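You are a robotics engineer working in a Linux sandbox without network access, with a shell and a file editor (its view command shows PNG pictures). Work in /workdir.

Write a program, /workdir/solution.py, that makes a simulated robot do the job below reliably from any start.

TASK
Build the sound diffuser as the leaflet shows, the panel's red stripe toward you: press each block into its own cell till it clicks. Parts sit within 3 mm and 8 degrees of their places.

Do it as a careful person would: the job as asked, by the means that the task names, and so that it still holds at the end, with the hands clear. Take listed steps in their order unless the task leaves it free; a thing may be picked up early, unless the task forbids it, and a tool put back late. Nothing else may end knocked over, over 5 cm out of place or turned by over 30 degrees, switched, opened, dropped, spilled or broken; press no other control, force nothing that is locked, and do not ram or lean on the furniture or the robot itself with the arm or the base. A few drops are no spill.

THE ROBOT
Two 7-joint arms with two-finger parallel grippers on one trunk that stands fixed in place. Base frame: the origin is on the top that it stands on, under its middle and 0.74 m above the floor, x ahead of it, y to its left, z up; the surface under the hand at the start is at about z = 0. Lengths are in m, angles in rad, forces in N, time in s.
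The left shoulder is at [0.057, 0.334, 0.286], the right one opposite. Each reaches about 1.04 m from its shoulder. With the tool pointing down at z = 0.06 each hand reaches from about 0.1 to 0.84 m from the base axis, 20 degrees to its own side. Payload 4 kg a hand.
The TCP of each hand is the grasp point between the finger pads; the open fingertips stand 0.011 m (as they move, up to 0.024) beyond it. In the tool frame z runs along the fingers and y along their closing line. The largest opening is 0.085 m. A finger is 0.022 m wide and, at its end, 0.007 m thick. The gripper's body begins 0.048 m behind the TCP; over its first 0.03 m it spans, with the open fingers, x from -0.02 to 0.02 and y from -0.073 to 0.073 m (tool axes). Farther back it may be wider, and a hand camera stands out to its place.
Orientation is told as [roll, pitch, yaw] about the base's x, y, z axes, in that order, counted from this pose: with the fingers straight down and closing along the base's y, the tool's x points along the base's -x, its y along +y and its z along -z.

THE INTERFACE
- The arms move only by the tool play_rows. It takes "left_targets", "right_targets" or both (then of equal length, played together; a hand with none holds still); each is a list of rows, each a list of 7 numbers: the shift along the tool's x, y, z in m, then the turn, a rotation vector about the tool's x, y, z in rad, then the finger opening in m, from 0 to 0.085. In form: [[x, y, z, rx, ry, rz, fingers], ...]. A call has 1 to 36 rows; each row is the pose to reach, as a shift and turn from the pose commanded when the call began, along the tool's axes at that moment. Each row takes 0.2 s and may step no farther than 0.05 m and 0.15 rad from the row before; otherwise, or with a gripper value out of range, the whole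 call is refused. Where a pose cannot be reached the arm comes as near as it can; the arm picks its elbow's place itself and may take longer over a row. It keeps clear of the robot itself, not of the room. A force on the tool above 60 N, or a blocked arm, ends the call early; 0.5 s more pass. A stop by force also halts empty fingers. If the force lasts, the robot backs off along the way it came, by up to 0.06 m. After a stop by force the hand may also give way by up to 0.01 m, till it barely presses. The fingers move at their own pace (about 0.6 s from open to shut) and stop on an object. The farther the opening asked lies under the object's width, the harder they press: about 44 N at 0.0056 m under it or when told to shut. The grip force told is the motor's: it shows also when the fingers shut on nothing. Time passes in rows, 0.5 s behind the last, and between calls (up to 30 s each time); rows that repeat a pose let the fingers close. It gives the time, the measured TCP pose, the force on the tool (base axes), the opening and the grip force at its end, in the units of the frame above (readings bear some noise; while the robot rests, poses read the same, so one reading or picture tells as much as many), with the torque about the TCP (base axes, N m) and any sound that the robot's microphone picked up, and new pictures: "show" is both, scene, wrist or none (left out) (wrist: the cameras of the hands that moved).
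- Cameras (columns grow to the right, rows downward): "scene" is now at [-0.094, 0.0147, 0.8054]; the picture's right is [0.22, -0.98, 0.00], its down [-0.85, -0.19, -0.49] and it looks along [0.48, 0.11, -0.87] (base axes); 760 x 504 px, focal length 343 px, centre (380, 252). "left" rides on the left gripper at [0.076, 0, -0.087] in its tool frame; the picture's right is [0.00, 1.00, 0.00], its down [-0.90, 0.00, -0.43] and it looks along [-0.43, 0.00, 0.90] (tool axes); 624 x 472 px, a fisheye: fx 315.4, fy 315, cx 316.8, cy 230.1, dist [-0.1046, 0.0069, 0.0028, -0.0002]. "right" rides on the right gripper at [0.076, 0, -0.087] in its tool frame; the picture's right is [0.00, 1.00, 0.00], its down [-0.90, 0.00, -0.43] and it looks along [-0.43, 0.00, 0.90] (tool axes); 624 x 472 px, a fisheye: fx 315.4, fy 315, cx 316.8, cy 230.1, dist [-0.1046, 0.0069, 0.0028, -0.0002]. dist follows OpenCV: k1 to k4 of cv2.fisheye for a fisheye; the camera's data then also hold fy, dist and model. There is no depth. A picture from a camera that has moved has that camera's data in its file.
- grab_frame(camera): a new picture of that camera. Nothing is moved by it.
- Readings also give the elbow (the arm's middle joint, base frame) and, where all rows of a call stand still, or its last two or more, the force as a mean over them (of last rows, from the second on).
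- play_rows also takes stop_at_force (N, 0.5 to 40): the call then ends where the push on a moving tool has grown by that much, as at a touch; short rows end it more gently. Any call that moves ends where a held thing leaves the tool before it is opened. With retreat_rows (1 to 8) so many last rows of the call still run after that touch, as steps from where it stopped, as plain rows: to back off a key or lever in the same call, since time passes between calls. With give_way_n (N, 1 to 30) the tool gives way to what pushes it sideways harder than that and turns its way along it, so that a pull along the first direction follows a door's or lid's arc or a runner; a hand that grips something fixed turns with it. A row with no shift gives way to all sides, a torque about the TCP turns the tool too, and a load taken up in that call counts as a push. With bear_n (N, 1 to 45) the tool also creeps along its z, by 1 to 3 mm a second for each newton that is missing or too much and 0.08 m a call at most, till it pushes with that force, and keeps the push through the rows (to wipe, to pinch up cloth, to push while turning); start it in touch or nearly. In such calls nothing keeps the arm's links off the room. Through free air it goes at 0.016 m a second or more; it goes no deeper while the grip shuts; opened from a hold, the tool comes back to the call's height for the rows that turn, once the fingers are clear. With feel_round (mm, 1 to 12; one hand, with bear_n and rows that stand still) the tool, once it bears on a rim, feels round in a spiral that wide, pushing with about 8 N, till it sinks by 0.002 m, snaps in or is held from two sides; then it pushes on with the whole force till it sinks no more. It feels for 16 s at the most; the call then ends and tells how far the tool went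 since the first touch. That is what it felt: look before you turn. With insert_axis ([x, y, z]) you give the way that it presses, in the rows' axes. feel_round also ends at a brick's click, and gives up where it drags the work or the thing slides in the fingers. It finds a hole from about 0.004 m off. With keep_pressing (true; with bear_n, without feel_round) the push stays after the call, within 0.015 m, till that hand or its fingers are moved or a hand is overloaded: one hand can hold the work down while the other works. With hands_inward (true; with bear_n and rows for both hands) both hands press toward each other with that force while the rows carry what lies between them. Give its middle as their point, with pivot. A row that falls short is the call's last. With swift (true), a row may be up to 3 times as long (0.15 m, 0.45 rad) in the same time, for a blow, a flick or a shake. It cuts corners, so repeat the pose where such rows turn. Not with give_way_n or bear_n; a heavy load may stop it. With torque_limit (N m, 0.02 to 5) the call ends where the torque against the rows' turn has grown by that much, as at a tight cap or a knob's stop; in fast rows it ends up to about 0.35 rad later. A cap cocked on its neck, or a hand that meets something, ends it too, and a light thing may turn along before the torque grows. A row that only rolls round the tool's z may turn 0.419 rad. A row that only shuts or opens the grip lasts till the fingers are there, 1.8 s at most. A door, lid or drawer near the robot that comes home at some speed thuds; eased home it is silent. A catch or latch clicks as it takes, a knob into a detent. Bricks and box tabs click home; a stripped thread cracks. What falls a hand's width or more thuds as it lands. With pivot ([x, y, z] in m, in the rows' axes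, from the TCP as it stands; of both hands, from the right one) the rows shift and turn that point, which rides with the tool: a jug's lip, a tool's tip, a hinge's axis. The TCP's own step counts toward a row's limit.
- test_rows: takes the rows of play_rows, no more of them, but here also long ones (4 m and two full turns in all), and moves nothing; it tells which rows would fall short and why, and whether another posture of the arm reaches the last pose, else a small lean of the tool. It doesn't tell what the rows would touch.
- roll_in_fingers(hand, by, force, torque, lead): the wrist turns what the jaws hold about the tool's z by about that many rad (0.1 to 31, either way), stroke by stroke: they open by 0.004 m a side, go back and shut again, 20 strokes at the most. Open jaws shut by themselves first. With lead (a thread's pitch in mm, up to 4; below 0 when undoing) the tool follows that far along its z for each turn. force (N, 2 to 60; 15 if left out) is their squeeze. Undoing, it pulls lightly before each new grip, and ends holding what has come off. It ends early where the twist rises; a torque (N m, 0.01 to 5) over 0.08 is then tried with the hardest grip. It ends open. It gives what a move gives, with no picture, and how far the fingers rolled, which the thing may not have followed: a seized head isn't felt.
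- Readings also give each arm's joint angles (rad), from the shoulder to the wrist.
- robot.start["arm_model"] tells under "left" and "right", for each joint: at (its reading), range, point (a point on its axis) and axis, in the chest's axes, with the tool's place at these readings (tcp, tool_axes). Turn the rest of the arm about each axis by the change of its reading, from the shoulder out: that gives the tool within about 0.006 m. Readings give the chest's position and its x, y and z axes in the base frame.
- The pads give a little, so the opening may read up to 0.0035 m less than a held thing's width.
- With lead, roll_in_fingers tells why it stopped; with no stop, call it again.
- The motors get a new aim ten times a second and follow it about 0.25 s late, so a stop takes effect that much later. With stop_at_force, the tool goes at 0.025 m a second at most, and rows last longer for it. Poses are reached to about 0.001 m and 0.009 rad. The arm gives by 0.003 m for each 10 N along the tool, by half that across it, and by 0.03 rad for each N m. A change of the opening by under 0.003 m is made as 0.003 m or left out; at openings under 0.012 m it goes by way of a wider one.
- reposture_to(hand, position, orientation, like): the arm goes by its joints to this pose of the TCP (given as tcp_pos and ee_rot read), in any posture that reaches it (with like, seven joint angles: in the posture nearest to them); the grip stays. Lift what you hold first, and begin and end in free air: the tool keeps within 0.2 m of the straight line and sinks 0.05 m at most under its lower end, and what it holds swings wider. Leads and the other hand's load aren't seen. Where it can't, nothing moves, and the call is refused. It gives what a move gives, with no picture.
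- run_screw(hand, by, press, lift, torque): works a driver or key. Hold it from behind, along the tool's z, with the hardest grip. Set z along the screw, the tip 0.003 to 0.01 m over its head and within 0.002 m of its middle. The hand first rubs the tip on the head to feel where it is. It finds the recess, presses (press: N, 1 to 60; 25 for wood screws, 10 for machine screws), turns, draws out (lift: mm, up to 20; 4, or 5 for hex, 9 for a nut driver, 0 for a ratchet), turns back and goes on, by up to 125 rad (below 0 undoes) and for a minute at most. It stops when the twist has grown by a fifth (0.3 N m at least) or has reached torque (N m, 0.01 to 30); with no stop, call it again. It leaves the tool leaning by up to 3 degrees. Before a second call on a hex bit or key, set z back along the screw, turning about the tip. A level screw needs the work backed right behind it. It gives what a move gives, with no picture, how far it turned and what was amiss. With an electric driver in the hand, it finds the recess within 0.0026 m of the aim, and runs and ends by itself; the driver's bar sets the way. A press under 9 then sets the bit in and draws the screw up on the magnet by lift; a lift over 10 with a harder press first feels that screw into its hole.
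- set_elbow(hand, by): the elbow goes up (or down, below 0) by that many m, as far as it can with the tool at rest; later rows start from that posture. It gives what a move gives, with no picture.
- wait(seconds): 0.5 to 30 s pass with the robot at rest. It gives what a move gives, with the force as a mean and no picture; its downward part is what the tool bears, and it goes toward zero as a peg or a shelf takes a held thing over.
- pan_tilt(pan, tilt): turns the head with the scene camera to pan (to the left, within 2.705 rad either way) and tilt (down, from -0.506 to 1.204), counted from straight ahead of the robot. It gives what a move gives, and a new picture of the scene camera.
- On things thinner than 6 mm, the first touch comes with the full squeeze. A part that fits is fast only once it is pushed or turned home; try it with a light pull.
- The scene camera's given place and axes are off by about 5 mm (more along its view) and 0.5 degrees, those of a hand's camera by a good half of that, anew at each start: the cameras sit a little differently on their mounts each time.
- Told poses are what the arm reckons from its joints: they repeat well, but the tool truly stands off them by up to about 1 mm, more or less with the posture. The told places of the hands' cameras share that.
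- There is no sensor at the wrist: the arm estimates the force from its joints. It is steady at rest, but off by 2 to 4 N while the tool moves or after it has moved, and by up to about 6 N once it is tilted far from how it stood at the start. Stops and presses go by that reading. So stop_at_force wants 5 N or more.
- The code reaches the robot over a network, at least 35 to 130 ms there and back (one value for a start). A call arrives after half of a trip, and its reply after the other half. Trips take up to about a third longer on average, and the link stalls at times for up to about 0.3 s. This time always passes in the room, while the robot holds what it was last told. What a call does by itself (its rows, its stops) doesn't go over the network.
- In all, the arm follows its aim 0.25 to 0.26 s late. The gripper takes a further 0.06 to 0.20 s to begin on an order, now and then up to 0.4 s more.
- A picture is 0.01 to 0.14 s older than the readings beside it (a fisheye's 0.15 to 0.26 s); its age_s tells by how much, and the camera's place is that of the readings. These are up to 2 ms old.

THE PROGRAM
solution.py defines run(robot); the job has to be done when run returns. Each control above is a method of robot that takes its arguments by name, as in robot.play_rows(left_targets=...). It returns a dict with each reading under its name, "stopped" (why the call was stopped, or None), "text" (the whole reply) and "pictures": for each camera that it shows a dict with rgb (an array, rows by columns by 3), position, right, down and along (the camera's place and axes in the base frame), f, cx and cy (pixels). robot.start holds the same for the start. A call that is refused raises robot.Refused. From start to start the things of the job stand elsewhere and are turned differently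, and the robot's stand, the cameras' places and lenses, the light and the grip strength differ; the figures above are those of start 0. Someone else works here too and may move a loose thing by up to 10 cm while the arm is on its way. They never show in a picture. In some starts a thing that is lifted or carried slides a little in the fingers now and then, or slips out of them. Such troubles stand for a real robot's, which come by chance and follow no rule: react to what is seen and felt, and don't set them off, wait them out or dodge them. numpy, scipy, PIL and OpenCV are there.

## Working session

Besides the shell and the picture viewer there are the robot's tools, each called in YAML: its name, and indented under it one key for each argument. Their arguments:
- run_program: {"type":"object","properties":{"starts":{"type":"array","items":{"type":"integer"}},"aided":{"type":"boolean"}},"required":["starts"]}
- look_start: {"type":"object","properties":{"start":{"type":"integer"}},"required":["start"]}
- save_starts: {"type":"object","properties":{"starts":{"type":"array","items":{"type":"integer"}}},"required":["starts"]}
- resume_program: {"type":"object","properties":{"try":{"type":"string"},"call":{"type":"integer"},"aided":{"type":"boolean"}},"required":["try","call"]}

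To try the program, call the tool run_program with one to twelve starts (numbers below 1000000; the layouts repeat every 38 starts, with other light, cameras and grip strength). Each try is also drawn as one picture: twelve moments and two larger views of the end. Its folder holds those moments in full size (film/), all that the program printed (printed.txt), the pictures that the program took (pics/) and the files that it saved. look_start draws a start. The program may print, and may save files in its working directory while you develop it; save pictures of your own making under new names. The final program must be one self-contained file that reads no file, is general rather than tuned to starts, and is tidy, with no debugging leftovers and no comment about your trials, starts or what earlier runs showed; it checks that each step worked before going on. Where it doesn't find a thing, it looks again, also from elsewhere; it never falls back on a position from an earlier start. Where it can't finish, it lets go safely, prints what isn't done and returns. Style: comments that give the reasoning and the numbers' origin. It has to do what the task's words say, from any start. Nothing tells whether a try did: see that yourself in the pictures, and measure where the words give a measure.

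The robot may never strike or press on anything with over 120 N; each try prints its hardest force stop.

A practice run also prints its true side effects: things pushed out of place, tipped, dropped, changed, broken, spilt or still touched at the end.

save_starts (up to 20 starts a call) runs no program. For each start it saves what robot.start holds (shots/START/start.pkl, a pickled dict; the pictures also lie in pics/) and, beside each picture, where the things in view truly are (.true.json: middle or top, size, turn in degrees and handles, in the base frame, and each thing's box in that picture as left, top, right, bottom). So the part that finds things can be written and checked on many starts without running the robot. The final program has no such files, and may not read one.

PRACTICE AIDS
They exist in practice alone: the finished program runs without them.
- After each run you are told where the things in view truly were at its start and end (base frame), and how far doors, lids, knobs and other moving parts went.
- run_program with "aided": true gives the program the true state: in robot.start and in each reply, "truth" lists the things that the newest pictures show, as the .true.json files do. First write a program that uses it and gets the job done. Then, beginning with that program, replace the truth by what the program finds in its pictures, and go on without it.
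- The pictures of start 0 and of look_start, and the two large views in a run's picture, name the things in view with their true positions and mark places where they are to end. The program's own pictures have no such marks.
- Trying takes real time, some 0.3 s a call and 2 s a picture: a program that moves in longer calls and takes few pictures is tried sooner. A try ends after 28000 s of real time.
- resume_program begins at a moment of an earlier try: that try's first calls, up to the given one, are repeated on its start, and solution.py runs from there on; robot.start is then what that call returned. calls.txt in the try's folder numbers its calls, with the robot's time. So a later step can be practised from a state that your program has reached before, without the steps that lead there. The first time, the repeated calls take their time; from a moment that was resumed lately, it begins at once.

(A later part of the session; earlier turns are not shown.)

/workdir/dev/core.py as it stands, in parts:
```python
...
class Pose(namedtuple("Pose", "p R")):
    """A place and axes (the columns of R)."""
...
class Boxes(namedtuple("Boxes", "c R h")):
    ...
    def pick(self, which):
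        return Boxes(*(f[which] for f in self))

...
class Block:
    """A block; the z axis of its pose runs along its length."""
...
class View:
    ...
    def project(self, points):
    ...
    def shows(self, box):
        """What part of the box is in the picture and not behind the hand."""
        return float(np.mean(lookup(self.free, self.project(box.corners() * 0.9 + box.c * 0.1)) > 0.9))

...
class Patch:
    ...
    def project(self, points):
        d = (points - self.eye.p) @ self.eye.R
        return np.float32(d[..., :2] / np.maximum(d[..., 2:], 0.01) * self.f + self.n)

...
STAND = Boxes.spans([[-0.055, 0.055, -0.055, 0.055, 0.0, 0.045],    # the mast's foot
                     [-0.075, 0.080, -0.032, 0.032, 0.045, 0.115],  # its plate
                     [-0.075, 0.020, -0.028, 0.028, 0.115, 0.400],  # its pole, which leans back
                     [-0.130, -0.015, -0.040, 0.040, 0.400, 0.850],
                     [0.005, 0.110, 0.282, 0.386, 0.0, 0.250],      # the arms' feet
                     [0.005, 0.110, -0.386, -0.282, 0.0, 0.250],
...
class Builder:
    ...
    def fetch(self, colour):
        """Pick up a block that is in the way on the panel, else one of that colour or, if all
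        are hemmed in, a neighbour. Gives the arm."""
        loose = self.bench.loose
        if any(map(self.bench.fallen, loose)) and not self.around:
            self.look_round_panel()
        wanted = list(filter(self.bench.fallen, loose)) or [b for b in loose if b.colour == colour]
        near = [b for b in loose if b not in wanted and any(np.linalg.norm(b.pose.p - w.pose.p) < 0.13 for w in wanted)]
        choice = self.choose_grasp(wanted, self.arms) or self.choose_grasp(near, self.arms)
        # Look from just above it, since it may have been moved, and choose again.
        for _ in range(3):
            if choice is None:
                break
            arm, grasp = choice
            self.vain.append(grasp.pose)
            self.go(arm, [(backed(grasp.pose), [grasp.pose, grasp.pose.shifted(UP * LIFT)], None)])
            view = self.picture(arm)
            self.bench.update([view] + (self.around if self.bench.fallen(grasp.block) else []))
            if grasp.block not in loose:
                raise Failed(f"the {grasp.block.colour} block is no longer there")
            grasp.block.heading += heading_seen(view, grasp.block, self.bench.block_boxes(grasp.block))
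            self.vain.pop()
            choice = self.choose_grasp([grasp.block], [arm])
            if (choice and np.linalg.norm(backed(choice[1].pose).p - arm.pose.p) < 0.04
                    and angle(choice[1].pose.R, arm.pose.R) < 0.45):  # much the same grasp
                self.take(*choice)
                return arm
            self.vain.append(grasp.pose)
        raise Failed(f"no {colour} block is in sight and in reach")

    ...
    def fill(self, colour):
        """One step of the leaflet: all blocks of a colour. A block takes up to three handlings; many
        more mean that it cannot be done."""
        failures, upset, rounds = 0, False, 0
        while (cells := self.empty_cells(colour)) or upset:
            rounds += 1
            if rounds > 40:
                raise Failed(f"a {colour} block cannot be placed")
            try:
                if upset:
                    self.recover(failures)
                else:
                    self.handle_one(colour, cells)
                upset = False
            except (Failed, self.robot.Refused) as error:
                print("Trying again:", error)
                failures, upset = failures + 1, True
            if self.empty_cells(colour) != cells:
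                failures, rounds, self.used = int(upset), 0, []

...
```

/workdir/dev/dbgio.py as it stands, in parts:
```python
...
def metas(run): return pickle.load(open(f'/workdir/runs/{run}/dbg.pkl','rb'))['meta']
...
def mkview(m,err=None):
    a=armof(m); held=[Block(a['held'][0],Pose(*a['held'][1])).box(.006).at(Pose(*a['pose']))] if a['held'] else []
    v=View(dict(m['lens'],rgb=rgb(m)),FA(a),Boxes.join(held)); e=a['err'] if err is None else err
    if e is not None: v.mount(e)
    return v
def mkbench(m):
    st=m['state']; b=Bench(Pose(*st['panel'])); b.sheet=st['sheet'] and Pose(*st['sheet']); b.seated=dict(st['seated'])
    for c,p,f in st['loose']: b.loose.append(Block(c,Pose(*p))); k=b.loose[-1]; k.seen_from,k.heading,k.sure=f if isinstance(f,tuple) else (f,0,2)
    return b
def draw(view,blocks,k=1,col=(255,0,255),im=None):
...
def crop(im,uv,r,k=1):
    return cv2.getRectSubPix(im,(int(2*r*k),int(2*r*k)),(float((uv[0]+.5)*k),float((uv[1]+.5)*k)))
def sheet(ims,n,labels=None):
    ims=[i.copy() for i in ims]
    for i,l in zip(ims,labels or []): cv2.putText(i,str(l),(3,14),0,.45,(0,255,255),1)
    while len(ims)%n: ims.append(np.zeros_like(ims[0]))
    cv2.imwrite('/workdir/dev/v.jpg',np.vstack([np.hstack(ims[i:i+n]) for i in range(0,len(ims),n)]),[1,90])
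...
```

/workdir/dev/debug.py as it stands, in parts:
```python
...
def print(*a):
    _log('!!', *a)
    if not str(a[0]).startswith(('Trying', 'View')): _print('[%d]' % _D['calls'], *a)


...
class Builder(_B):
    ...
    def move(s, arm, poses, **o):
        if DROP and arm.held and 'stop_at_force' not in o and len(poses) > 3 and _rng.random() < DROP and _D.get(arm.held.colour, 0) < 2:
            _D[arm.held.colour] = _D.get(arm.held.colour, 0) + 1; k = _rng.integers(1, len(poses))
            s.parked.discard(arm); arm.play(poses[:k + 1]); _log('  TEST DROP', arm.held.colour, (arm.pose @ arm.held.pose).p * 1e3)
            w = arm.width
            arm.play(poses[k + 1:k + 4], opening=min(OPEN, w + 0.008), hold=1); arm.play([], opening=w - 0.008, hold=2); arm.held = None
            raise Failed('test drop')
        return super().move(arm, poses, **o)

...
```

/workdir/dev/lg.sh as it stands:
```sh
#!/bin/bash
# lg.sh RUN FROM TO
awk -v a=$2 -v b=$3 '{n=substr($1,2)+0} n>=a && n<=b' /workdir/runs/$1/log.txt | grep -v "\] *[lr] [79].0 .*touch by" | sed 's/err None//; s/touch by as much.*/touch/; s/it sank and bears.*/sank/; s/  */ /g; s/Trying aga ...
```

run_program:
  starts: [63,64,65,66,67,68,69,70]
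  aided: true

```text
start 63: the program ran to its end; ended at 1514 s after 704 calls; force stops 0; side effects: none; picture: runs/015_start63/film.png
truly, at the start (base frame, m): white diffuser block middle [0.374, 0.242, 0.015], turned 147.0 degrees; white diffuser block middle [0.372, 0.126, 0.024], turned 38.0 degrees; white diffuser block middle [0.211, 0.076, 0.024], turned 111.0 degrees; white diffuser block middle [0.814, 0.066, 0.015], turned 75.0 degrees; white diffuser block middle [0.682, 0.099, 0.024], turned -49.0 degrees; yellow diffuser block middle [0.588, 0.156, 0.024], turned 90.0 degrees; yellow diffuser block middle [0.16, 0.145, 0.025], turned 90.0 degrees; yellow diffuser block middle [0.227, 0.0, 0.028], turned 160.0 degrees; yellow diffuser block middle [0.505, 0.14, 0.026], turned 90.0 degrees; teal diffuser block middle [0.144, 0.049, 0.028], turned -115.0 degrees; teal diffuser block middle [0.703, -0.014, 0.028], turned -97.0 degrees; teal diffuser block middle [0.68, 0.175, 0.019], turned 98.0 degrees; teal diffuser block middle [0.39, -0.166, 0.026], turned -90.0 degrees; brown diffuser block middle [0.1, -0.123, 0.028], turned -86.0 degrees; brown diffuser block middle [0.174, -0.154, 0.028], turned -90.0 degrees; brown diffuser block middle [0.572, -0.087, 0.028], turned -98.0 degrees
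truly, at the end (base frame, m): white diffuser block middle [0.378, 0.053, 0.042], turned -180.0 degrees; white diffuser block middle [0.336, 0.011, 0.042], turned 0.0 degrees; white diffuser block middle [0.42, -0.073, 0.042], turned 90.0 degrees; white diffuser block middle [0.462, -0.031, 0.042], turned 90.0 degrees; white diffuser block middle [0.504, 0.011, 0.042], turned -90.0 degrees; yellow diffuser block middle [0.336, 0.053, 0.055], turned 90.0 degrees; yellow diffuser block middle [0.378, -0.031, 0.055], turned 90.0 degrees; yellow diffuser block middle [0.504, -0.073, 0.055], turned 90.0 degrees; yellow diffuser block middle [0.42, 0.011, 0.055], turned 90.0 degrees; teal diffuser block middle [0.378, -0.073, 0.067], turned -180.0 degrees; teal diffuser block middle [0.336, -0.031, 0.067], turned 90.0 degrees; teal diffuser block middle [0.462, 0.011, 0.067], turned 91.0 degrees; teal diffuser block middle [0.504, 0.053, 0.067], turned 90.0 degrees; brown diffuser block middle [0.378, 0.011, 0.08], turned 90.0 degrees; brown diffuser block middle [0.42, 0.053, 0.08], turned 90.0 degrees; brown diffuser block middle [0.462, -0.073, 0.08], turned 0.0 degrees
[704] Done: every block is pressed home in its cell.

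start 64: the program ran to its end; ended at 1916 s after 868 calls; force stops 0; side effects: none; picture: runs/015_start64/film.png
truly, at the start (base frame, m): white diffuser block middle [0.255, 0.09, 0.024], turned 104.0 degrees; white diffuser block middle [0.175, 0.02, 0.024], turned -30.0 degrees; white diffuser block middle [0.071, 0.222, 0.015], turned 70.0 degrees; white diffuser block middle [0.85, -0.025, 0.015], turned -171.0 degrees; white diffuser block middle [0.708, 0.088, 0.024], turned -1.0 degrees; yellow diffuser block middle [0.809, 0.056, 0.019], turned 22.0 degrees; yellow diffuser block middle [0.181, 0.087, 0.028], turned 103.0 degrees; yellow diffuser block middle [0.243, -0.01, 0.037], turned -180.0 degrees; yellow diffuser block middle [0.65, 0.169, 0.019], turned 140.0 degrees; teal diffuser block middle [0.229, 0.168, 0.024], turned 90.0 degrees; teal diffuser block middle [0.823, 0.122, 0.019], turned -42.0 degrees; teal diffuser block middle [0.737, 0.178, 0.019], turned -156.0 degrees; teal diffuser block middle [0.452, -0.183, 0.019], turned 169.0 degrees; brown diffuser block middle [0.06, -0.133, 0.026], turned -180.0 degrees; brown diffuser block middle [0.133, -0.103, 0.028], turned -107.0 degrees; brown diffuser block middle [0.666, -0.1, 0.062], turned -179.0 degrees
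truly, at the end (base frame, m): white diffuser block middle [0.336, 0.01, 0.042], turned 89.0 degrees; white diffuser block middle [0.378, 0.052, 0.042], turned -1.0 degrees; white diffuser block middle [0.504, 0.01, 0.042], turned 89.0 degrees; white diffuser block middle [0.462, -0.032, 0.042], turned 180.0 degrees; white diffuser block middle [0.42, -0.074, 0.042], turned -91.0 degrees; yellow diffuser block middle [0.378, -0.032, 0.055], turned 0.0 degrees; yellow diffuser block middle [0.42, 0.01, 0.055], turned 90.0 degrees; yellow diffuser block middle [0.336, 0.052, 0.055], turned 179.0 degrees; yellow diffuser block middle [0.504, -0.074, 0.055], turned 90.0 degrees; teal diffuser block middle [0.336, -0.032, 0.067], turned 89.0 degrees; teal diffuser block middle [0.504, 0.052, 0.067], turned 0.0 degrees; teal diffuser block middle [0.378, -0.074, 0.067], turned -1.0 degrees; teal diffuser block middle [0.462, 0.01, 0.067], turned 180.0 degrees; brown diffuser block middle [0.42, 0.052, 0.08], turned 90.0 degrees; brown diffuser block middle [0.462, -0.074, 0.08], turned -91.0 degrees; brown diffuser block middle [0.504, -0.032, 0.08], turned 180.0 degrees
[868] Done: every block is pressed home in its cell.

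start 65: the program ran to its end; ended at 1694 s after 774 calls; force stops 0; side effects: none; picture: runs/015_start65/film.png
truly, at the start (base frame, m): white diffuser block middle [0.118, 0.051, 0.024], turned -141.0 degrees; white diffuser block middle [0.217, 0.12, 0.024], turned 166.0 degrees; white diffuser block middle [0.381, 0.158, 0.015], turned 156.0 degrees; white diffuser block middle [0.601, -0.019, 0.024], turned -180.0 degrees; white diffuser block middle [0.798, 0.261, 0.015], turned -149.0 degrees; yellow diffuser block middle [0.662, 0.004, 0.028], turned -166.0 degrees; yellow diffuser block middle [0.109, 0.152, 0.024], turned 90.0 degrees; yellow diffuser block middle [0.229, 0.179, 0.019], turned 4.0 degrees; yellow diffuser block middle [0.671, 0.176, 0.019], turned 152.0 degrees; teal diffuser block middle [0.151, -0.015, 0.028], turned -117.0 degrees; teal diffuser block middle [0.589, 0.075, 0.028], turned -117.0 degrees; teal diffuser block middle [0.797, 0.061, 0.024], turned 0.0 degrees; teal diffuser block middle [0.429, -0.145, 0.028], turned -94.0 degrees; brown diffuser block middle [0.113, -0.119, 0.028], turned -121.0 degrees; brown diffuser block middle [0.184, -0.148, 0.028], turned -98.0 degrees; brown diffuser block middle [0.603, -0.081, 0.028], turned -107.0 degrees
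truly, at the end (base frame, m): white diffuser block middle [0.419, -0.073, 0.042], turned -90.0 degrees; white diffuser block middle [0.335, 0.011, 0.042], turned 179.0 degrees; white diffuser block middle [0.377, 0.053, 0.042], turned -179.0 degrees; white diffuser block middle [0.503, 0.011, 0.042], turned 180.0 degrees; white diffuser block middle [0.461, -0.031, 0.042], turned 180.0 degrees; yellow diffuser block middle [0.377, -0.031, 0.055], turned 90.0 degrees; yellow diffuser block middle [0.503, -0.073, 0.055], turned 0.0 degrees; yellow diffuser block middle [0.419, 0.011, 0.055], turned 90.0 degrees; yellow diffuser block middle [0.335, 0.053, 0.055], turned 90.0 degrees; teal diffuser block middle [0.503, 0.053, 0.067], turned 91.0 degrees; teal diffuser block middle [0.335, -0.031, 0.067], turned 0.0 degrees; teal diffuser block middle [0.461, 0.011, 0.067], turned 90.0 degrees; teal diffuser block middle [0.377, -0.073, 0.067], turned 0.0 degrees; brown diffuser block middle [0.503, -0.031, 0.08], turned -90.0 degrees; brown diffuser block middle [0.377, 0.011, 0.08], turned 0.0 degrees; brown diffuser block middle [0.419, 0.053, 0.08], turned -90.0 degrees
[371]    REFUSED reposture_to it found no way there; nothing moved
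[773] Done: every block is pressed home in its cell.

start 66: the program ran to its end; ended at 1901 s after 625 calls; force stops 0; side effects: sd block03 on the floor; picture: runs/015_start66/film.png
truly, at the start (base frame, m): white diffuser block middle [0.208, 0.259, 0.015], turned -90.0 degrees; white diffuser block middle [0.251, 0.087, 0.024], turned 10.0 degrees; white diffuser block middle [0.344, 0.152, 0.02], turned 28.0 degrees; white diffuser block middle [0.499, 0.137, 0.022], turned -119.0 degrees; white diffuser block middle [0.759, 0.126, 0.024], turned 141.0 degrees; yellow diffuser block middle [0.631, 0.099, 0.028], turned 3.0 degrees; yellow diffuser block middle [0.238, 0.175, 0.019], turned 47.0 degrees; yellow diffuser block middle [0.094, 0.152, 0.024], turned 90.0 degrees; yellow diffuser block middle [0.576, -0.01, 0.028], turned -59.0 degrees; teal diffuser block middle [0.15, 0.075, 0.028], turned 34.0 degrees; teal diffuser block middle [0.593, 0.161, 0.019], turned -163.0 degrees; teal diffuser block middle [0.751, 0.055, 0.028], turned -54.0 degrees; teal diffuser block middle [0.43, -0.199, 0.019], turned 75.0 degrees; brown diffuser block middle [0.114, -0.049, 0.028], turned -7.0 degrees; brown diffuser block middle [0.253, -0.069, 0.028], turned -7.0 degrees; brown diffuser block middle [0.601, -0.075, 0.028], turned 111.0 degrees
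truly, at the end (base frame, m): white diffuser block middle [0.769, 0.8, -0.721], turned 89.0 degrees; white diffuser block middle [0.336, 0.012, 0.042], turned 0.0 degrees; white diffuser block middle [0.378, 0.054, 0.042], turned 0.0 degrees; white diffuser block middle [0.504, 0.012, 0.042], turned -90.0 degrees; white diffuser block middle [0.462, -0.03, 0.042], turned 180.0 degrees; yellow diffuser block middle [0.631, 0.099, 0.028], turned -12.0 degrees; yellow diffuser block middle [0.238, 0.175, 0.019], turned -92.0 degrees; yellow diffuser block middle [0.094, 0.152, 0.024], turned 90.0 degrees; yellow diffuser block middle [0.576, -0.01, 0.028], turned -69.0 degrees; teal diffuser block middle [0.15, 0.075, 0.028], turned 10.0 degrees; teal diffuser block middle [0.593, 0.161, 0.019], turned -163.0 degrees; teal diffuser block middle [0.751, 0.055, 0.028], turned -55.0 degrees; teal diffuser block middle [0.43, -0.199, 0.019], turned 75.0 degrees; brown diffuser block middle [0.114, -0.049, 0.028], turned -76.0 degrees; brown diffuser block middle [0.253, -0.069, 0.028], turned -79.0 degrees; brown diffuser block middle [0.601, -0.075, 0.028], turned 170.0 degrees
[623] Stopped: a white block cannot be placed
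[625] Not done. Blocks still to press in: {'white': 1, 'yellow': 4, 'teal': 4, 'brown': 4}

start 67: the program ran to its end; ended at 2248 s after 972 calls; force stops 0; side effects: none; picture: runs/015_start67/film.png
truly, at the start (base frame, m): white diffuser block middle [0.228, 0.148, 0.019], turned -92.0 degrees; white diffuser block middle [0.242, 0.007, 0.024], turned 167.0 degrees; white diffuser block middle [0.384, 0.175, 0.015], turned 114.0 degrees; white diffuser block middle [0.734, 0.023, 0.024], turned -108.0 degrees; white diffuser block middle [0.678, -0.053, 0.024], turned 88.0 degrees; yellow diffuser block middle [0.822, 0.086, 0.019], turned 50.0 degrees; yellow diffuser block middle [0.307, 0.147, 0.025], turned 90.0 degrees; yellow diffuser block middle [0.147, 0.147, 0.025], turned 90.0 degrees; yellow diffuser block middle [0.808, -0.02, 0.019], turned 26.0 degrees; teal diffuser block middle [0.174, -0.01, 0.049], turned 176.0 degrees; teal diffuser block middle [0.738, 0.085, 0.028], turned -12.0 degrees; teal diffuser block middle [0.667, 0.167, 0.019], turned -20.0 degrees; teal diffuser block middle [0.513, -0.147, 0.028], turned -71.0 degrees; brown diffuser block middle [0.107, -0.15, 0.028], turned -91.0 degrees; brown diffuser block middle [0.181, -0.167, 0.026], turned -90.0 degrees; brown diffuser block middle [0.481, 0.141, 0.026], turned 90.0 degrees
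truly, at the end (base frame, m): white diffuser block middle [0.378, 0.052, 0.042], turned -90.0 degrees; white diffuser block middle [0.336, 0.01, 0.042], turned -180.0 degrees; white diffuser block middle [0.462, -0.032, 0.042], turned 89.0 degrees; white diffuser block middle [0.42, -0.074, 0.042], turned -90.0 degrees; yellow diffuser block middle [0.378, -0.032, 0.055], turned 90.0 degrees; yellow diffuser block middle [0.504, -0.074, 0.055], turned 180.0 degrees; yellow diffuser block middle [0.42, 0.01, 0.055], turned 89.0 degrees; yellow diffuser block middle [0.336, 0.052, 0.055], turned 90.0 degrees; teal diffuser block middle [0.336, -0.032, 0.067], turned 180.0 degrees; teal diffuser block middle [0.504, 0.052, 0.067], turned 90.0 degrees; teal diffuser block middle [0.462, 0.01, 0.067], turned 90.0 degrees; teal diffuser block middle [0.378, -0.074, 0.067], turned 0.0 degrees; brown diffuser block middle [0.005, 0.077, 0.019], turned 59.0 degrees; brown diffuser block middle [0.378, 0.01, 0.08], turned -90.0 degrees; brown diffuser block middle [0.462, -0.074, 0.08], turned -90.0 degrees; brown diffuser block middle [0.42, 0.052, 0.08], turned -180.0 degrees
[150]    REFUSED reposture_to it found no way there; nothing moved
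[150]    REFUSED reposture_to it found no way there; nothing moved
[150]    REFUSED reposture_to it found no way there; nothing moved
[150]    REFUSED reposture_to it found no way there; nothing moved
[153]    REFUSED reposture_to it found no way there; nothing moved
[967] Stopped: a brown block cannot be placed
[967] Not done. Blocks still to press in: {'brown': 1}

start 68: the program ran to its end; ended at 2148 s after 979 calls; force stops 0; side effects: none; picture: runs/015_start68/film.png
truly, at the start (base frame, m): white diffuser block middle [0.13, 0.052, 0.024], turned 10.0 degrees; white diffuser block middle [0.191, 0.143, 0.021], turned -15.0 degrees; white diffuser block middle [0.231, 0.064, 0.024], turned -101.0 degrees; white diffuser block middle [0.605, 0.124, 0.024], turned 20.0 degrees; white diffuser block middle [0.684, 0.091, 0.024], turned 106.0 degrees; yellow diffuser block middle [0.731, -0.002, 0.028], turned -22.0 degrees; yellow diffuser block middle [0.099, 0.153, 0.024], turned 90.0 degrees; yellow diffuser block middle [0.384, 0.162, 0.019], turned -95.0 degrees; yellow diffuser block middle [0.812, 0.055, 0.019], turned 61.0 degrees; teal diffuser block middle [0.135, -0.019, 0.028], turned -92.0 degrees; teal diffuser block middle [0.651, -0.037, 0.028], turned -120.0 degrees; teal diffuser block middle [0.703, 0.177, 0.019], turned -78.0 degrees; teal diffuser block middle [0.414, -0.16, 0.025], turned -90.0 degrees; brown diffuser block middle [0.109, -0.162, 0.026], turned -90.0 degrees; brown diffuser block middle [0.245, -0.086, 0.028], turned -75.0 degrees; brown diffuser block middle [0.588, -0.068, 0.028], turned -84.0 degrees
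truly, at the end (base frame, m): white diffuser block middle [0.42, -0.073, 0.042], turned 0.0 degrees; white diffuser block middle [0.378, 0.054, 0.042], turned 0.0 degrees; white diffuser block middle [0.336, 0.012, 0.042], turned -91.0 degrees; white diffuser block middle [0.462, -0.031, 0.042], turned 90.0 degrees; yellow diffuser block middle [0.378, -0.03, 0.055], turned 90.0 degrees; yellow diffuser block middle [0.336, 0.054, 0.055], turned 0.0 degrees; yellow diffuser block middle [0.42, 0.011, 0.055], turned 180.0 degrees; yellow diffuser block middle [0.504, -0.073, 0.055], turned 90.0 degrees; teal diffuser block middle [0.462, 0.011, 0.067], turned 90.0 degrees; teal diffuser block middle [0.378, -0.072, 0.067], turned -1.0 degrees; teal diffuser block middle [0.504, 0.053, 0.067], turned 91.0 degrees; teal diffuser block middle [0.336, -0.03, 0.067], turned 90.0 degrees; brown diffuser block middle [0.462, -0.073, 0.08], turned 90.0 degrees; brown diffuser block middle [0.504, -0.031, 0.08], turned 89.0 degrees; brown diffuser block middle [0.378, 0.012, 0.08], turned 0.0 degrees; brown diffuser block middle [0.42, 0.053, 0.08], turned 90.0 degrees
[492]    REFUSED reposture_to it found no way there; nothing moved
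[492]    REFUSED reposture_to it found no way there; nothing moved
[977] Done: every block is pressed home in its cell.

start 69: the program ran to its end; ended at 1917 s after 812 calls; force stops 0; side effects: none; picture: runs/015_start69/film.png
truly, at the start (base frame, m): white diffuser block middle [0.106, 0.013, 0.024], turned 106.0 degrees; white diffuser block middle [0.056, 0.209, 0.015], turned 54.0 degrees; white diffuser block middle [0.299, 0.126, 0.024], turned -176.0 degrees; white diffuser block middle [0.695, 0.252, 0.015], turned -90.0 degrees; white diffuser block middle [0.717, 0.012, 0.024], turned -131.0 degrees; yellow diffuser block middle [0.633, 0.143, 0.025], turned 90.0 degrees; yellow diffuser block middle [0.225, 0.168, 0.019], turned 118.0 degrees; yellow diffuser block middle [0.173, 0.09, 0.028], turned -148.0 degrees; yellow diffuser block middle [0.581, -0.018, 0.028], turned -86.0 degrees; teal diffuser block middle [0.15, 0.158, 0.024], turned 90.0 degrees; teal diffuser block middle [0.81, 0.078, 0.024], turned 7.0 degrees; teal diffuser block middle [0.543, 0.143, 0.026], turned 90.0 degrees; teal diffuser block middle [0.258, -0.12, 0.028], turned -124.0 degrees; brown diffuser block middle [0.115, -0.156, 0.027], turned -90.0 degrees; brown diffuser block middle [0.157, -0.057, 0.028], turned 36.0 degrees; brown diffuser block middle [0.674, -0.061, 0.028], turned 61.0 degrees
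truly, at the end (base frame, m): white diffuser block middle [0.336, 0.011, 0.042], turned 90.0 degrees; white diffuser block middle [0.42, -0.073, 0.042], turned 91.0 degrees; white diffuser block middle [0.379, 0.053, 0.042], turned -180.0 degrees; white diffuser block middle [0.462, -0.031, 0.042], turned -89.0 degrees; yellow diffuser block middle [0.42, 0.011, 0.055], turned 180.0 degrees; yellow diffuser block middle [0.378, -0.031, 0.055], turned 90.0 degrees; yellow diffuser block middle [0.504, -0.073, 0.055], turned 89.0 degrees; yellow diffuser block middle [0.337, 0.053, 0.055], turned 91.0 degrees; teal diffuser block middle [0.505, 0.053, 0.067], turned 90.0 degrees; teal diffuser block middle [0.378, -0.073, 0.067], turned -179.0 degrees; teal diffuser block middle [0.462, 0.011, 0.067], turned -180.0 degrees; teal diffuser block middle [0.336, -0.031, 0.067], turned -90.0 degrees; brown diffuser block middle [0.504, -0.031, 0.08], turned 90.0 degrees; brown diffuser block middle [0.462, -0.073, 0.08], turned 0.0 degrees; brown diffuser block middle [0.378, 0.011, 0.08], turned -90.0 degrees; brown diffuser block middle [0.421, 0.053, 0.08], turned 90.0 degrees
[812] Done: every block is pressed home in its cell.

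start 70: the program ran to its end; ended at 2460 s after 1086 calls; force stops 0; side effects: none; picture: runs/015_start70/film.png
truly, at the start (base frame, m): white diffuser block middle [0.154, 0.053, 0.024], turned 46.0 degrees; white diffuser block middle [0.372, 0.126, 0.024], turned 28.0 degrees; white diffuser block middle [0.262, 0.114, 0.024], turned 90.0 degrees; white diffuser block middle [0.579, 0.245, 0.015], turned 179.0 degrees; white diffuser block middle [0.735, 0.097, 0.024], turned 72.0 degrees; yellow diffuser block middle [0.716, 0.171, 0.019], turned -150.0 degrees; yellow diffuser block middle [0.188, 0.153, 0.023], turned 82.0 degrees; yellow diffuser block middle [0.237, -0.001, 0.028], turned -116.0 degrees; yellow diffuser block middle [0.796, -0.026, 0.023], turned 10.0 degrees; teal diffuser block middle [0.262, 0.176, 0.019], turned 1.0 degrees; teal diffuser block middle [0.493, 0.172, 0.019], turned 9.0 degrees; teal diffuser block middle [0.595, 0.07, 0.028], turned -109.0 degrees; teal diffuser block middle [0.591, -0.14, 0.028], turned -102.0 degrees; brown diffuser block middle [0.103, -0.127, 0.028], turned -117.0 degrees; brown diffuser block middle [0.169, -0.087, 0.028], turned -85.0 degrees; brown diffuser block middle [0.666, -0.1, 0.062], turned -179.0 degrees
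truly, at the end (base frame, m): white diffuser block middle [0.336, 0.011, 0.042], turned 90.0 degrees; white diffuser block middle [0.462, -0.032, 0.042], turned 0.0 degrees; white diffuser block middle [0.378, 0.053, 0.042], turned 90.0 degrees; white diffuser block middle [0.504, 0.01, 0.042], turned 180.0 degrees; white diffuser block middle [0.42, -0.074, 0.042], turned 90.0 degrees; yellow diffuser block middle [0.336, 0.053, 0.055], turned 180.0 degrees; yellow diffuser block middle [0.378, -0.031, 0.055], turned -90.0 degrees; yellow diffuser block middle [0.42, 0.01, 0.055], turned 0.0 degrees; yellow diffuser block middle [0.504, -0.074, 0.055], turned -180.0 degrees; teal diffuser block middle [0.462, 0.01, 0.067], turned 90.0 degrees; teal diffuser block middle [0.336, -0.031, 0.067], turned 89.0 degrees; teal diffuser block middle [0.504, 0.052, 0.067], turned 90.0 degrees; teal diffuser block middle [0.378, -0.073, 0.067], turned 90.0 degrees; brown diffuser block middle [0.378, 0.011, 0.08], turned 0.0 degrees; brown diffuser block middle [0.42, 0.052, 0.08], turned 0.0 degrees; brown diffuser block middle [0.504, -0.032, 0.08], turned 180.0 degrees
[1086] Done: every block is pressed home in its cell.
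```

```bash
cd /workdir; for s in 63 64 65 66 67 68 69 70; do echo "== $s"; grep -E "!!|TEST DROP|FIT NONE|survey" runs/015_start$s/log.txt | grep -v "test drop\|Done" | sed 's/array//g; s/  */ /g; s/Trying again: //; s/^\[\([0-9]*\) [0-9]*\]/\1/; s/TEST DROP/DROP/; s/\.[0-9]* */ /g; s/the block slipped.*/slip/; s/ is in sight and in reach/../; s/plan True//; s/cpu.*//; s/load FIT NONE.*/FITNONE/; s/REFUSED.*/REF/;s/!! //' | head -22 | cut -c1-60 | tr '\n' ';'; echo; done
```

```text
== 63
40 survey 1  [5, 4, 4, 4] ;46 the fingers did not shut on the white block's faces;131 DROP white [401 200 68 ];299 DROP teal [562 239 108 ];372 DROP teal [463 11 161 ];558 DROP brown [339 159 160 ];571 DROP brown [257 167 71 ];
== 64
40 survey 1  [5, 4, 4, 4] ;88 DROP white [174 22 76 ];128 DROP white [455 -72 128 ];276 DROP yellow [478 200 80 ];303 DROP yellow [540 180 98 ];424 slip;499 DROP teal [650 163 97 ];511 DROP teal [621 104 81 ];631 DROP brown [ 462 -114 183 ];678 FITNONE;689 DROP brown [199 243 105 ];706 slip;737 survey 2  [5, 4, 4, 4] ;833 slip;
== 65
39 survey 1  [5, 4, 4, 4] ;60 DROP white [382 159 68 ];117 DROP white [480 200 68 ];148 FITNONE;150 FITNONE;190 DROP yellow [351 89 139 ];221 DROP yellow [474 204 90 ];371 REF;458 DROP teal [482 91 151 ];522 DROP teal [119 179 75 ];662 DROP brown [119 179 87 ];
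== 66
39 survey 1  [5, 4, 4, 4] ;73 DROP white [276 184 147 ];106 survey 2  [4, 4, 5, 4] ;140 DROP white [459 197 85 ];159 no white block..;162 no white block..;165 no white block..;193 survey 3  [4, 4, 4, 4] ;193 no white block..;221 survey 4  [4, 4, 4, 4] ;221 no white block..;252 survey 5  [4, 4, 5, 4] ;252 no white block..;284 survey 6  [4, 4, 4, 4] ;284 no white block..;313 survey 7  [4, 4, 4, 4] ;313 no white block..;320 the fingers did not shut on the white block's faces;351 survey 8  [4, 4, 5, 4] ;351 no white block..;354 no white block..;354 no white block..;
== 67
39 survey 1  [5, 4, 4, 4] ;103 the fingers did not shut on the white block's faces;116 no way for the left arm;145 no yellow block..;150 REF;150 REF;150 REF;150 REF;150 the right arm cannot change its posture;153 REF;167 DROP yellow [485 203 158 ];201 survey 2  [5, 4, 4, 4] ;212 DROP yellow [219 179 89 ];348 the fingers did not shut on the yellow block's faces;389 slip;471 DROP teal [578 239 92 ];528 DROP teal [640 205 151 ];558 slip;644 DROP brown [ 366 -149 203 ];655 DROP brown [136 55 156 ];783 no brown block..;786 no brown block..;
== 68
40 survey 1  [5, 4, 4, 4] ;124 DROP white [255 42 142 ];149 DROP white [ 419 -278 85 ];171 the block did not click, so it is upside down;203 survey 2  [5, 4, 4, 4] ;275 the white block is no longer there;279 no white block..;279 no white block..;305 survey 3  [5, 4, 4, 4] ;367 DROP yellow [200 241 81 ];396 DROP yellow [384 162 72 ];492 REF;492 REF;594 DROP teal [529 165 168 ];612 DROP teal [579 230 103 ];786 DROP brown [588 -65 62 ];799 DROP brown [ 519 -149 186 ];889 no brown block..;928 the fingers did not shut on the brown block's faces;
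== 69
38 survey 1  [5, 4, 4, 4] ;124 no white block..;155 survey 2  [5, 4, 5, 4] ;160 the fingers did not shut on the white block's faces;165 no white block..;194 survey 3  [5, 4, 4, 4] ;235 DROP yellow [633 143 60 ];278 DROP yellow [578 -16 98 ];292 no yellow block..;408 DROP teal [810 79 74 ];496 DROP teal [275 -91 131 ];630 DROP brown [500 199 105 ];685 DROP brown [379 143 179 ];
== 70
40 survey 1  [5, 4, 4, 4] ;155 DROP yellow [334 53 98 ];207 slip;220 DROP yellow [745 156 96 ];310 slip;337 FITNONE;345 no yellow block..;417 DROP teal [634 201 90 ];475 the fingers did not shut on the teal block's faces;546 DROP teal [539 199 89 ];554 the teal block is no longer there;655 slip;754 DROP brown [ 101 -126 63 ];765 slip;778 slip;809 survey 2  [5, 4, 4, 4] ;815 slip;858 the fingers did not shut on the brown block's faces;861 View left out: no way for the right arm;876 the fingers did not shut on the brown block's faces;888 slip;919 survey 3  [5, 4, 4, 4] ;
```

```bash
cd /workdir; dev/lg.sh 015_start66 60 78 140; echo ..66; dev/lg.sh 015_start66 313 324 140; echo .. 67; dev/lg.sh 015_start67 632 672 140; echo ..;  dev/lg.sh 015_start67 780 970 100 | grep -v "park\|fetch" | head -12; echo ..63; dev/lg.sh 015_start63 40 52 140; echo ..67; dev/lg.sh 015_start67 96 155 140; echo ..67; dev/lg.sh 015_start67 340 352 140
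```

```text
60 load shift [0. 1.8 0.9] turn 0.2 err [2.2 0.7 1.7] w 38.3 head 0.3 tilt 5
63 r 19.0 [378.7 53.6 66.8] F [-1.4 -2.1 1.3] w 38.0 g 34 snap touch
63 lowered True click True off seat [-0.7 0.2 -0.1] block at [380.1 55.3 42. ]
66 fetch white [5, 4, 4, 4]
68 take right white [209.3 260.9 15. ] err [1.3 1.9 0. ] h0 cost 0.0 sure 3.2 head 0.2 lean 0
73 TEST DROP white [276.7 184. 147.1]
74 r [294.7 164.4 169.8] F [-0.2 0.3 0.3] w 45.9 g 0 thud, thud None
75 r [294.6 164.7 169.6] F [ 0.4 -0.3 0.3] w 30.0 g 0 thud None
75 !! test drop
..66
313 survey 7 plan True [4, 4, 4, 4] cpu 362
313 fetch white [4, 4, 4, 4]
313 !! no white block is in sight and in reach
314 park right [ 0.2 1.1 -1.2 0.7 1. 1.8 2.3]
315 fetch white [5, 4, 4, 4]
317 take right white [ 662.4 -170.8 15. ] err [ 158.4 -182.8 -27. ] h0 cost 0.2 sure 1.1 head 0.0 lean 0
320 take failed w 30.0 off [-0.4 -0.1 -0.6] opening 60
320 !! the fingers did not shut on the white block's faces
323 park right [-0.1 1.1 -0.9 1. 0.8 1.4 0.9]
.. 67
633 set down [ 299.5 -200.3 54.7] up
633 fetch brown [5, 4, 4, 4]
634 park left [ 1.1 0.9 -1. 1.8 1.6 1.6 0.7]
636 reposture_to l [319.7 500.4 319.8] F [ 1. -1.1 -1.4] w 84.8 g 0 None
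639 take right brown [ 301.7 -200.5 52.5] err [ 0.7 -0.5 -0.5] h0 cost 0.0 sure 1.9 head -0.2 lean 0
644 TEST DROP brown [ 366.3 -149.2 203.8]
645 r [461.3 -73.6 253.8] F [0.9 1.8 0.1] w 46.5 g 0 thud, thud None
646 !! test drop
647 fetch brown [5, 4, 4, 4]
649 take right brown [ 107.6 -156.1 28. ] err [ 0.6 -2.1 0. ] h1 cost 6.2 sure 2.0 head -0.3 lean 39
654 load shift [-0.5 1.6 -0.5] turn 1.1 err [-0. -1.9 0.9] w 38.0 head -0.3 tilt 96
655 TEST DROP brown [136.5 55.3 156.2]
656 r [154.6 74.1 139.1] F [-0.6 1.8 1.5] w 46.5 g 0 thud None
657 !! test drop
660 park right [ 0.2 1.7 -2.2 1.6 1. 1.7 0.9]
662 fetch brown [5, 4, 4, 4]
664 take right brown [ 456.2 -194.5 19. ] err [ 0.2 -0.5 0. ] h1 cost 6.9 sure 2.0 head 0.0 lean 30
669 load shift [ 1.8 0.7 -1.1] turn 0.8 err [ 1.3 -1.7 2.2] w 38.0 head 0.0 tilt 90
671 load shift [-1.2 -1.3 -0.4] turn 3.9 err [ 1.3 -1.8 -0.5] w 38.0 head 0.0 tilt 1
..
780 r 19.0 [461.6 -73.1 133. ] F [0.2 1. 1.1] w 38.0 g 24 snap touch
780 lowered True click True off seat [ 0.7 -1.3 0.4] block at [462.2 -73.5 79.5]
783 !! no brown block is in sight and in reach
786 !! no brown block is in sight and in reach
788 !! no brown block is in sight and in reach
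796 round 4 [] [5, 4, 4, 4]
814 survey 3 plan True [5, 4, 4, 4] cpu 219
814 !! no brown block is in sight and in reach
817 !! no brown block is in sight and in reach
817 !! no brown block is in sight and in reach
826 round 4 [] [5, 4, 4, 4]
843 survey 4 plan True [5, 4, 4, 4] cpu 250
..63
40 survey 1 plan True [5, 4, 4, 4] cpu 32
40 fetch white [5, 4, 4, 4]
40 park right [ 0.2 1. -1.2 0.7 1. 1.8 2.3]
43 take left white [374.2 241.6 15. ] err [ 0.2 -0.4 0. ] h0 cost 0.0 sure 2.9 head 0.0 lean 0
46 take failed w 30.4 off [-1. -0.3 0.3] opening 60
46 !! the fingers did not shut on the white block's faces
49 fetch white [5, 4, 4, 4]
51 take left white [317.1 232.8 15. ] err [ 0.1 -0.2 0. ] h0 cost 0.0 sure 3.2 head 0.0 lean 0
..67
97 fetch white [5, 4, 4, 4]
97 park right [ 0.1 0.9 -1.1 1.6 0.9 1.2 1.8]
100 take left white [733.5 22.9 24. ] err [-0.5 -0.1 0. ] h1 cost 8.0 sure 3.3 head 0.0 lean 15
103 take failed w 30.4 off [-0.2 -0.1 -0.5] opening 50
103 !! the fingers did not shut on the white block's faces
106 fetch white [5, 4, 4, 4]
108 take left white [677.8 10.4 24. ] err [-0.2 0.4 0. ] h1 cost 5.7 sure 3.3 head 0.0 lean 15
113 load shift [-0.9 0. -0. ] turn 0.3 err [-0.9 -0.2 0.1] w 38.0 head 0.1 tilt 0
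115 load shift [ 0.8 0.1 -1.3] turn 0.1 err [-0.4 0.2 0.9] w 38.0 head 0.6 tilt 1
116 !! no way for the left arm
118 load shift [-0.1 0. 0.6] turn 0.9 err [-0.9 -0.1 1. ] w 38.0 head 0.9 tilt 1
120 load shift [-0.2 0. -0.5] turn 1.0 err [-0.3 -0.4 1.4] w 38.0 head 0.9 tilt 1
124 set down [ 300. -199.8 16.4] up
125 park left [ 0.8 1. -1.1 1.4 1.1 1.4 -2. ]
127 fetch white [6, 4, 4, 4]
130 take right white [ 300.9 -201.6 15. ] err [ 0.9 -1.6 0. ] h0 cost 0.0 sure 3.0 head 0.9 lean 0
136 load shift [-0.5 1. -1.1] turn 2.8 err [-0. -2. 1.] w 38.0 head 0.9 tilt 0
139 r 19.0 [420. -73.2 65.1] F [0. 0.7 0.8] w 38.0 g 23 snap touch
139 lowered True click True off seat [-0. -0.9 0.4] block at [421.1 -74.7 42. ]
142 fetch yellow [5, 4, 4, 4]
145 !! no yellow block is in sight and in reach
148 park right [ 1.9 0.6 1.6 2.4 1.8 -1.3 -0.9]
150 !! REFUSED reposture_to it found no way there; nothing moved
150 !! REFUSED reposture_to it found no way there; nothing moved
150 !! REFUSED reposture_to it found no way there; nothing moved
150 !! REFUSED reposture_to it found no way there; nothing moved
150 !! the right arm cannot change its posture
151 park right [ 0.7 0.6 2. 1.8 2.6 -1.6 -2.5]
153 !! REFUSED reposture_to it found no way there; nothing moved
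154 reposture_to r [ 319.5 -499.7 320.2] F [0.5 1.1 1.8] w 84.8 g 0 None
154 fetch yellow [5, 4, 4, 4]
..67
342 fetch yellow [5, 4, 4, 4]
345 take left yellow [823.4 85.7 19. ] err [ 1.4 -0.3 0. ] h1 cost 9.0 sure 1.9 head -0.0 lean 30
348 take failed w 59.1 off [-0.7 0.5 0.5] opening 85
348 !! the fingers did not shut on the yellow block's faces
351 fetch yellow [5, 4, 4, 4]
```

```bash
cd /workdir; dev/lg.sh 015_start69 116 205 120 | grep -v "load\|fetch\|lowered\|19.0"; echo ..69; dev/lg.sh 015_start69 278 300 120 | grep -v "load\|fetch\|lowered\|19.0"; echo ..70; dev/lg.sh 015_start70 325 360 120 | grep -v "fetch\|lowered\|19.0"; echo ..70;  dev/lg.sh 015_start70 845 890 120 | grep -v "fetch\|lowered\|19.0"
```

```text
124 !! no white block is in sight and in reach
135 round 4 [] [4, 4, 3, 4]
135 park right [ 0.1 0.5 -0.6 1.6 0.1 1.1 -1.9]
138 reposture_to r [ 319.6 -500.1 319.9] F [-1.1 0.9 -0.9] w 85.3 g 0 None
146 park left [-0.1 1.3 -2.2 2.2 0.8 1.8 0.8]
155 survey 2 plan True [5, 4, 5, 4] cpu 250
157 take right white [ 56. 209.4 15. ] err [0. 0.4 0. ] h1 cost 5.7 sure 2.2 head 0.0 lean 15
160 take failed w 30.5 off [ 0.1 -0.6 -0.4] opening 60
160 !! the fingers did not shut on the white block's faces
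163 park right [ 1.1 0.9 -1.2 1.7 1.2 1.2 1.5]
165 reposture_to r [ 319.9 -500. 319.6] F [0.3 2. 0. ] w 45.2 g 0 None
165 !! no white block is in sight and in reach
176 round 4 [] [4, 4, 5, 4]
186 park left [ 0.4 1.3 -2.1 2. 0.9 1.7 0.5]
194 survey 3 plan True [5, 4, 4, 4] cpu 377
196 take right white [-10.8 269.4 15. ] err [-3.8 2.4 0. ] h1 cost 7.6 sure 1.6 head 0.0 lean 15
..69
278 TEST DROP yellow [578.1 -16.6 98.7]
280 take failed w 30.0 off [-0.6 -0.3 69.7] opening 50
280 !! test drop
292 !! no yellow block is in sight and in reach
295 park right [ 2.2 0.6 1.4 1.7 -0.6 1.3 -1.8]
297 reposture_to r [ 320.1 -500. 320.1] F [-1.1 1.7 -1.5] w 84.8 g 0 None
299 take left yellow [597.6 -41.1 28. ] err [ 1.6 -1.1 0. ] h1 cost 7.2 sure 2.0 head 0.0 lean 30
..70
327 set down [219.8 20.1 30.2] lying
330 take right yellow [220.8 18.9 28. ] err [-1.2 -1.1 0. ] h1 cost 6.6 sure 2.0 head 0.4 lean 30
335 load shift [-0.1 -1.4 -0.5] turn 0.9 err [-1.6 -1. 1.2] w 38.2 head 0.4 tilt 90
337 load FIT NONE shift [0. 0. 0.] turn 0.0 err [ 0.9 -3.9 0.8] w 38.2 head 2.1 tilt 4
341 set down [159.9 220.2 30.3] up
345 !! no yellow block is in sight and in reach
348 park right [ 1.8 0.7 0.8 1.1 -0.5 1.5 -1.9]
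350 reposture_to r [ 320.1 -500. 320.6] F [0.1 0.1 1. ] w 85.3 g 0 None
353 take left yellow [155.1 225.6 27.5] err [-1.9 0.6 -0.5] h1 cost 5.8 sure 2.0 head 2.1 lean 30
358 load shift [ 0.5 0.8 -1.7] turn 0.9 err [-1.3 -0.6 1. ] w 38.2 head 2.3 tilt 0
360 load shift [-0.1 0.4 0.1] turn 0.1 err [-1.3 -0.1 0.8] w 38.2 head 3.2 tilt 1
..70
847 load shift [-0.1 0.5 -0.4] turn 0.2 err [-2. -0.5 1. ] w 38.2 head 2.1 tilt 1
855 take right brown [52.9 47. 25.2] err [-2.1 -2. -0.8] h2 cost 13.5 sure 1.8 head 0.0 lean 18
858 r [18. 91.4 42.3] F [ 0.2 4.9 -0.1] w 29.5 g 1 the held thing left the tool; the commanded pose is now the 
858 take failed w 29.5 off [2.2 5.6 1.8] opening 85
858 !! the fingers did not shut on the brown block's faces
861 !! View left out: no way for the right arm
867 round 3 [] [5, 4, 4, 4]
867 park right [-0.1 0.6 -0.9 1.6 0.3 1.1 -2.1]
873 take left brown [50.7 48.3 27. ] err [-4.3 1.3 1. ] h1 cost 11.3 sure 1.5 head -0.0 lean 49
876 l [105.4 17.5 45. ] F [5.8 0.2 0.5] w 27.7 g 5 the held thing left the tool; the commanded pose is now the 
876 take failed w 27.7 off [7.2 0.3 0.1] opening 85
876 !! the fingers did not shut on the brown block's faces
879 park left [ 0.3 1.1 -0.9 1.6 0.2 1.3 1.9]
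882 reposture_to l [320. 499.9 319.8] F [-0.9 -1.9 -0.7] w 85.3 g 0 None
884 take right brown [50.4 50.4 25.3] err [-1.6 0.4 -0.7] h2 cost 13.1 sure 1.8 head -0.0 lean 9
888 r [ 21.6 91.7 106.9] F [-1. -0.3 1. ] w 29.9 g 0 the held thing left the tool; the commanded pose is now the 
888 take failed w 29.9 off [ 0.8 -0.1 65.7] opening 72
888 !! the block slipped out of the fingers
```

```bash
cd /workdir/dev; cat > t_mast.py <<'E'
from dbgio import *
M=metas('015_start67'); ims=[]
c=np.array([.005,.077,.02])
S=[m for m in M if m['call']>790 and m['tag']=='survey']
S=sorted(S,key=lambda m:np.linalg.norm(np.array(m['lens']['position'])-c))
class K:
    def __init__(s,b): s.b=b
    def box(s): return s.b
seen=[]
for m in S:
    p=np.array(m['lens']['position'])
    if any(np.linalg.norm(p-q)<.05 for q in seen): continue
    v=mkview(m)
    if v.shows(Block('brown',Pose(c,np.eye(3))).box())<.6: continue
    seen.append(p); b=mkbench(m)
    im=draw(v,[K(STAND.pick([i])) for i in (0,1)],2,(0,255,0)); im=draw(v,b.loose,2,im=im)
    ims.append(crop(im,v.project(np.array([0,.03,.03])),110,2))
    if len(ims)==3: break
sheet(ims,3); print(seen)
E
python t_mast.py
```

```text
[array([0.1, 0. , 0.3]), array([ 0.1, -0. ,  0.3]), array([0.1, 0.2, 0.3])]
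```

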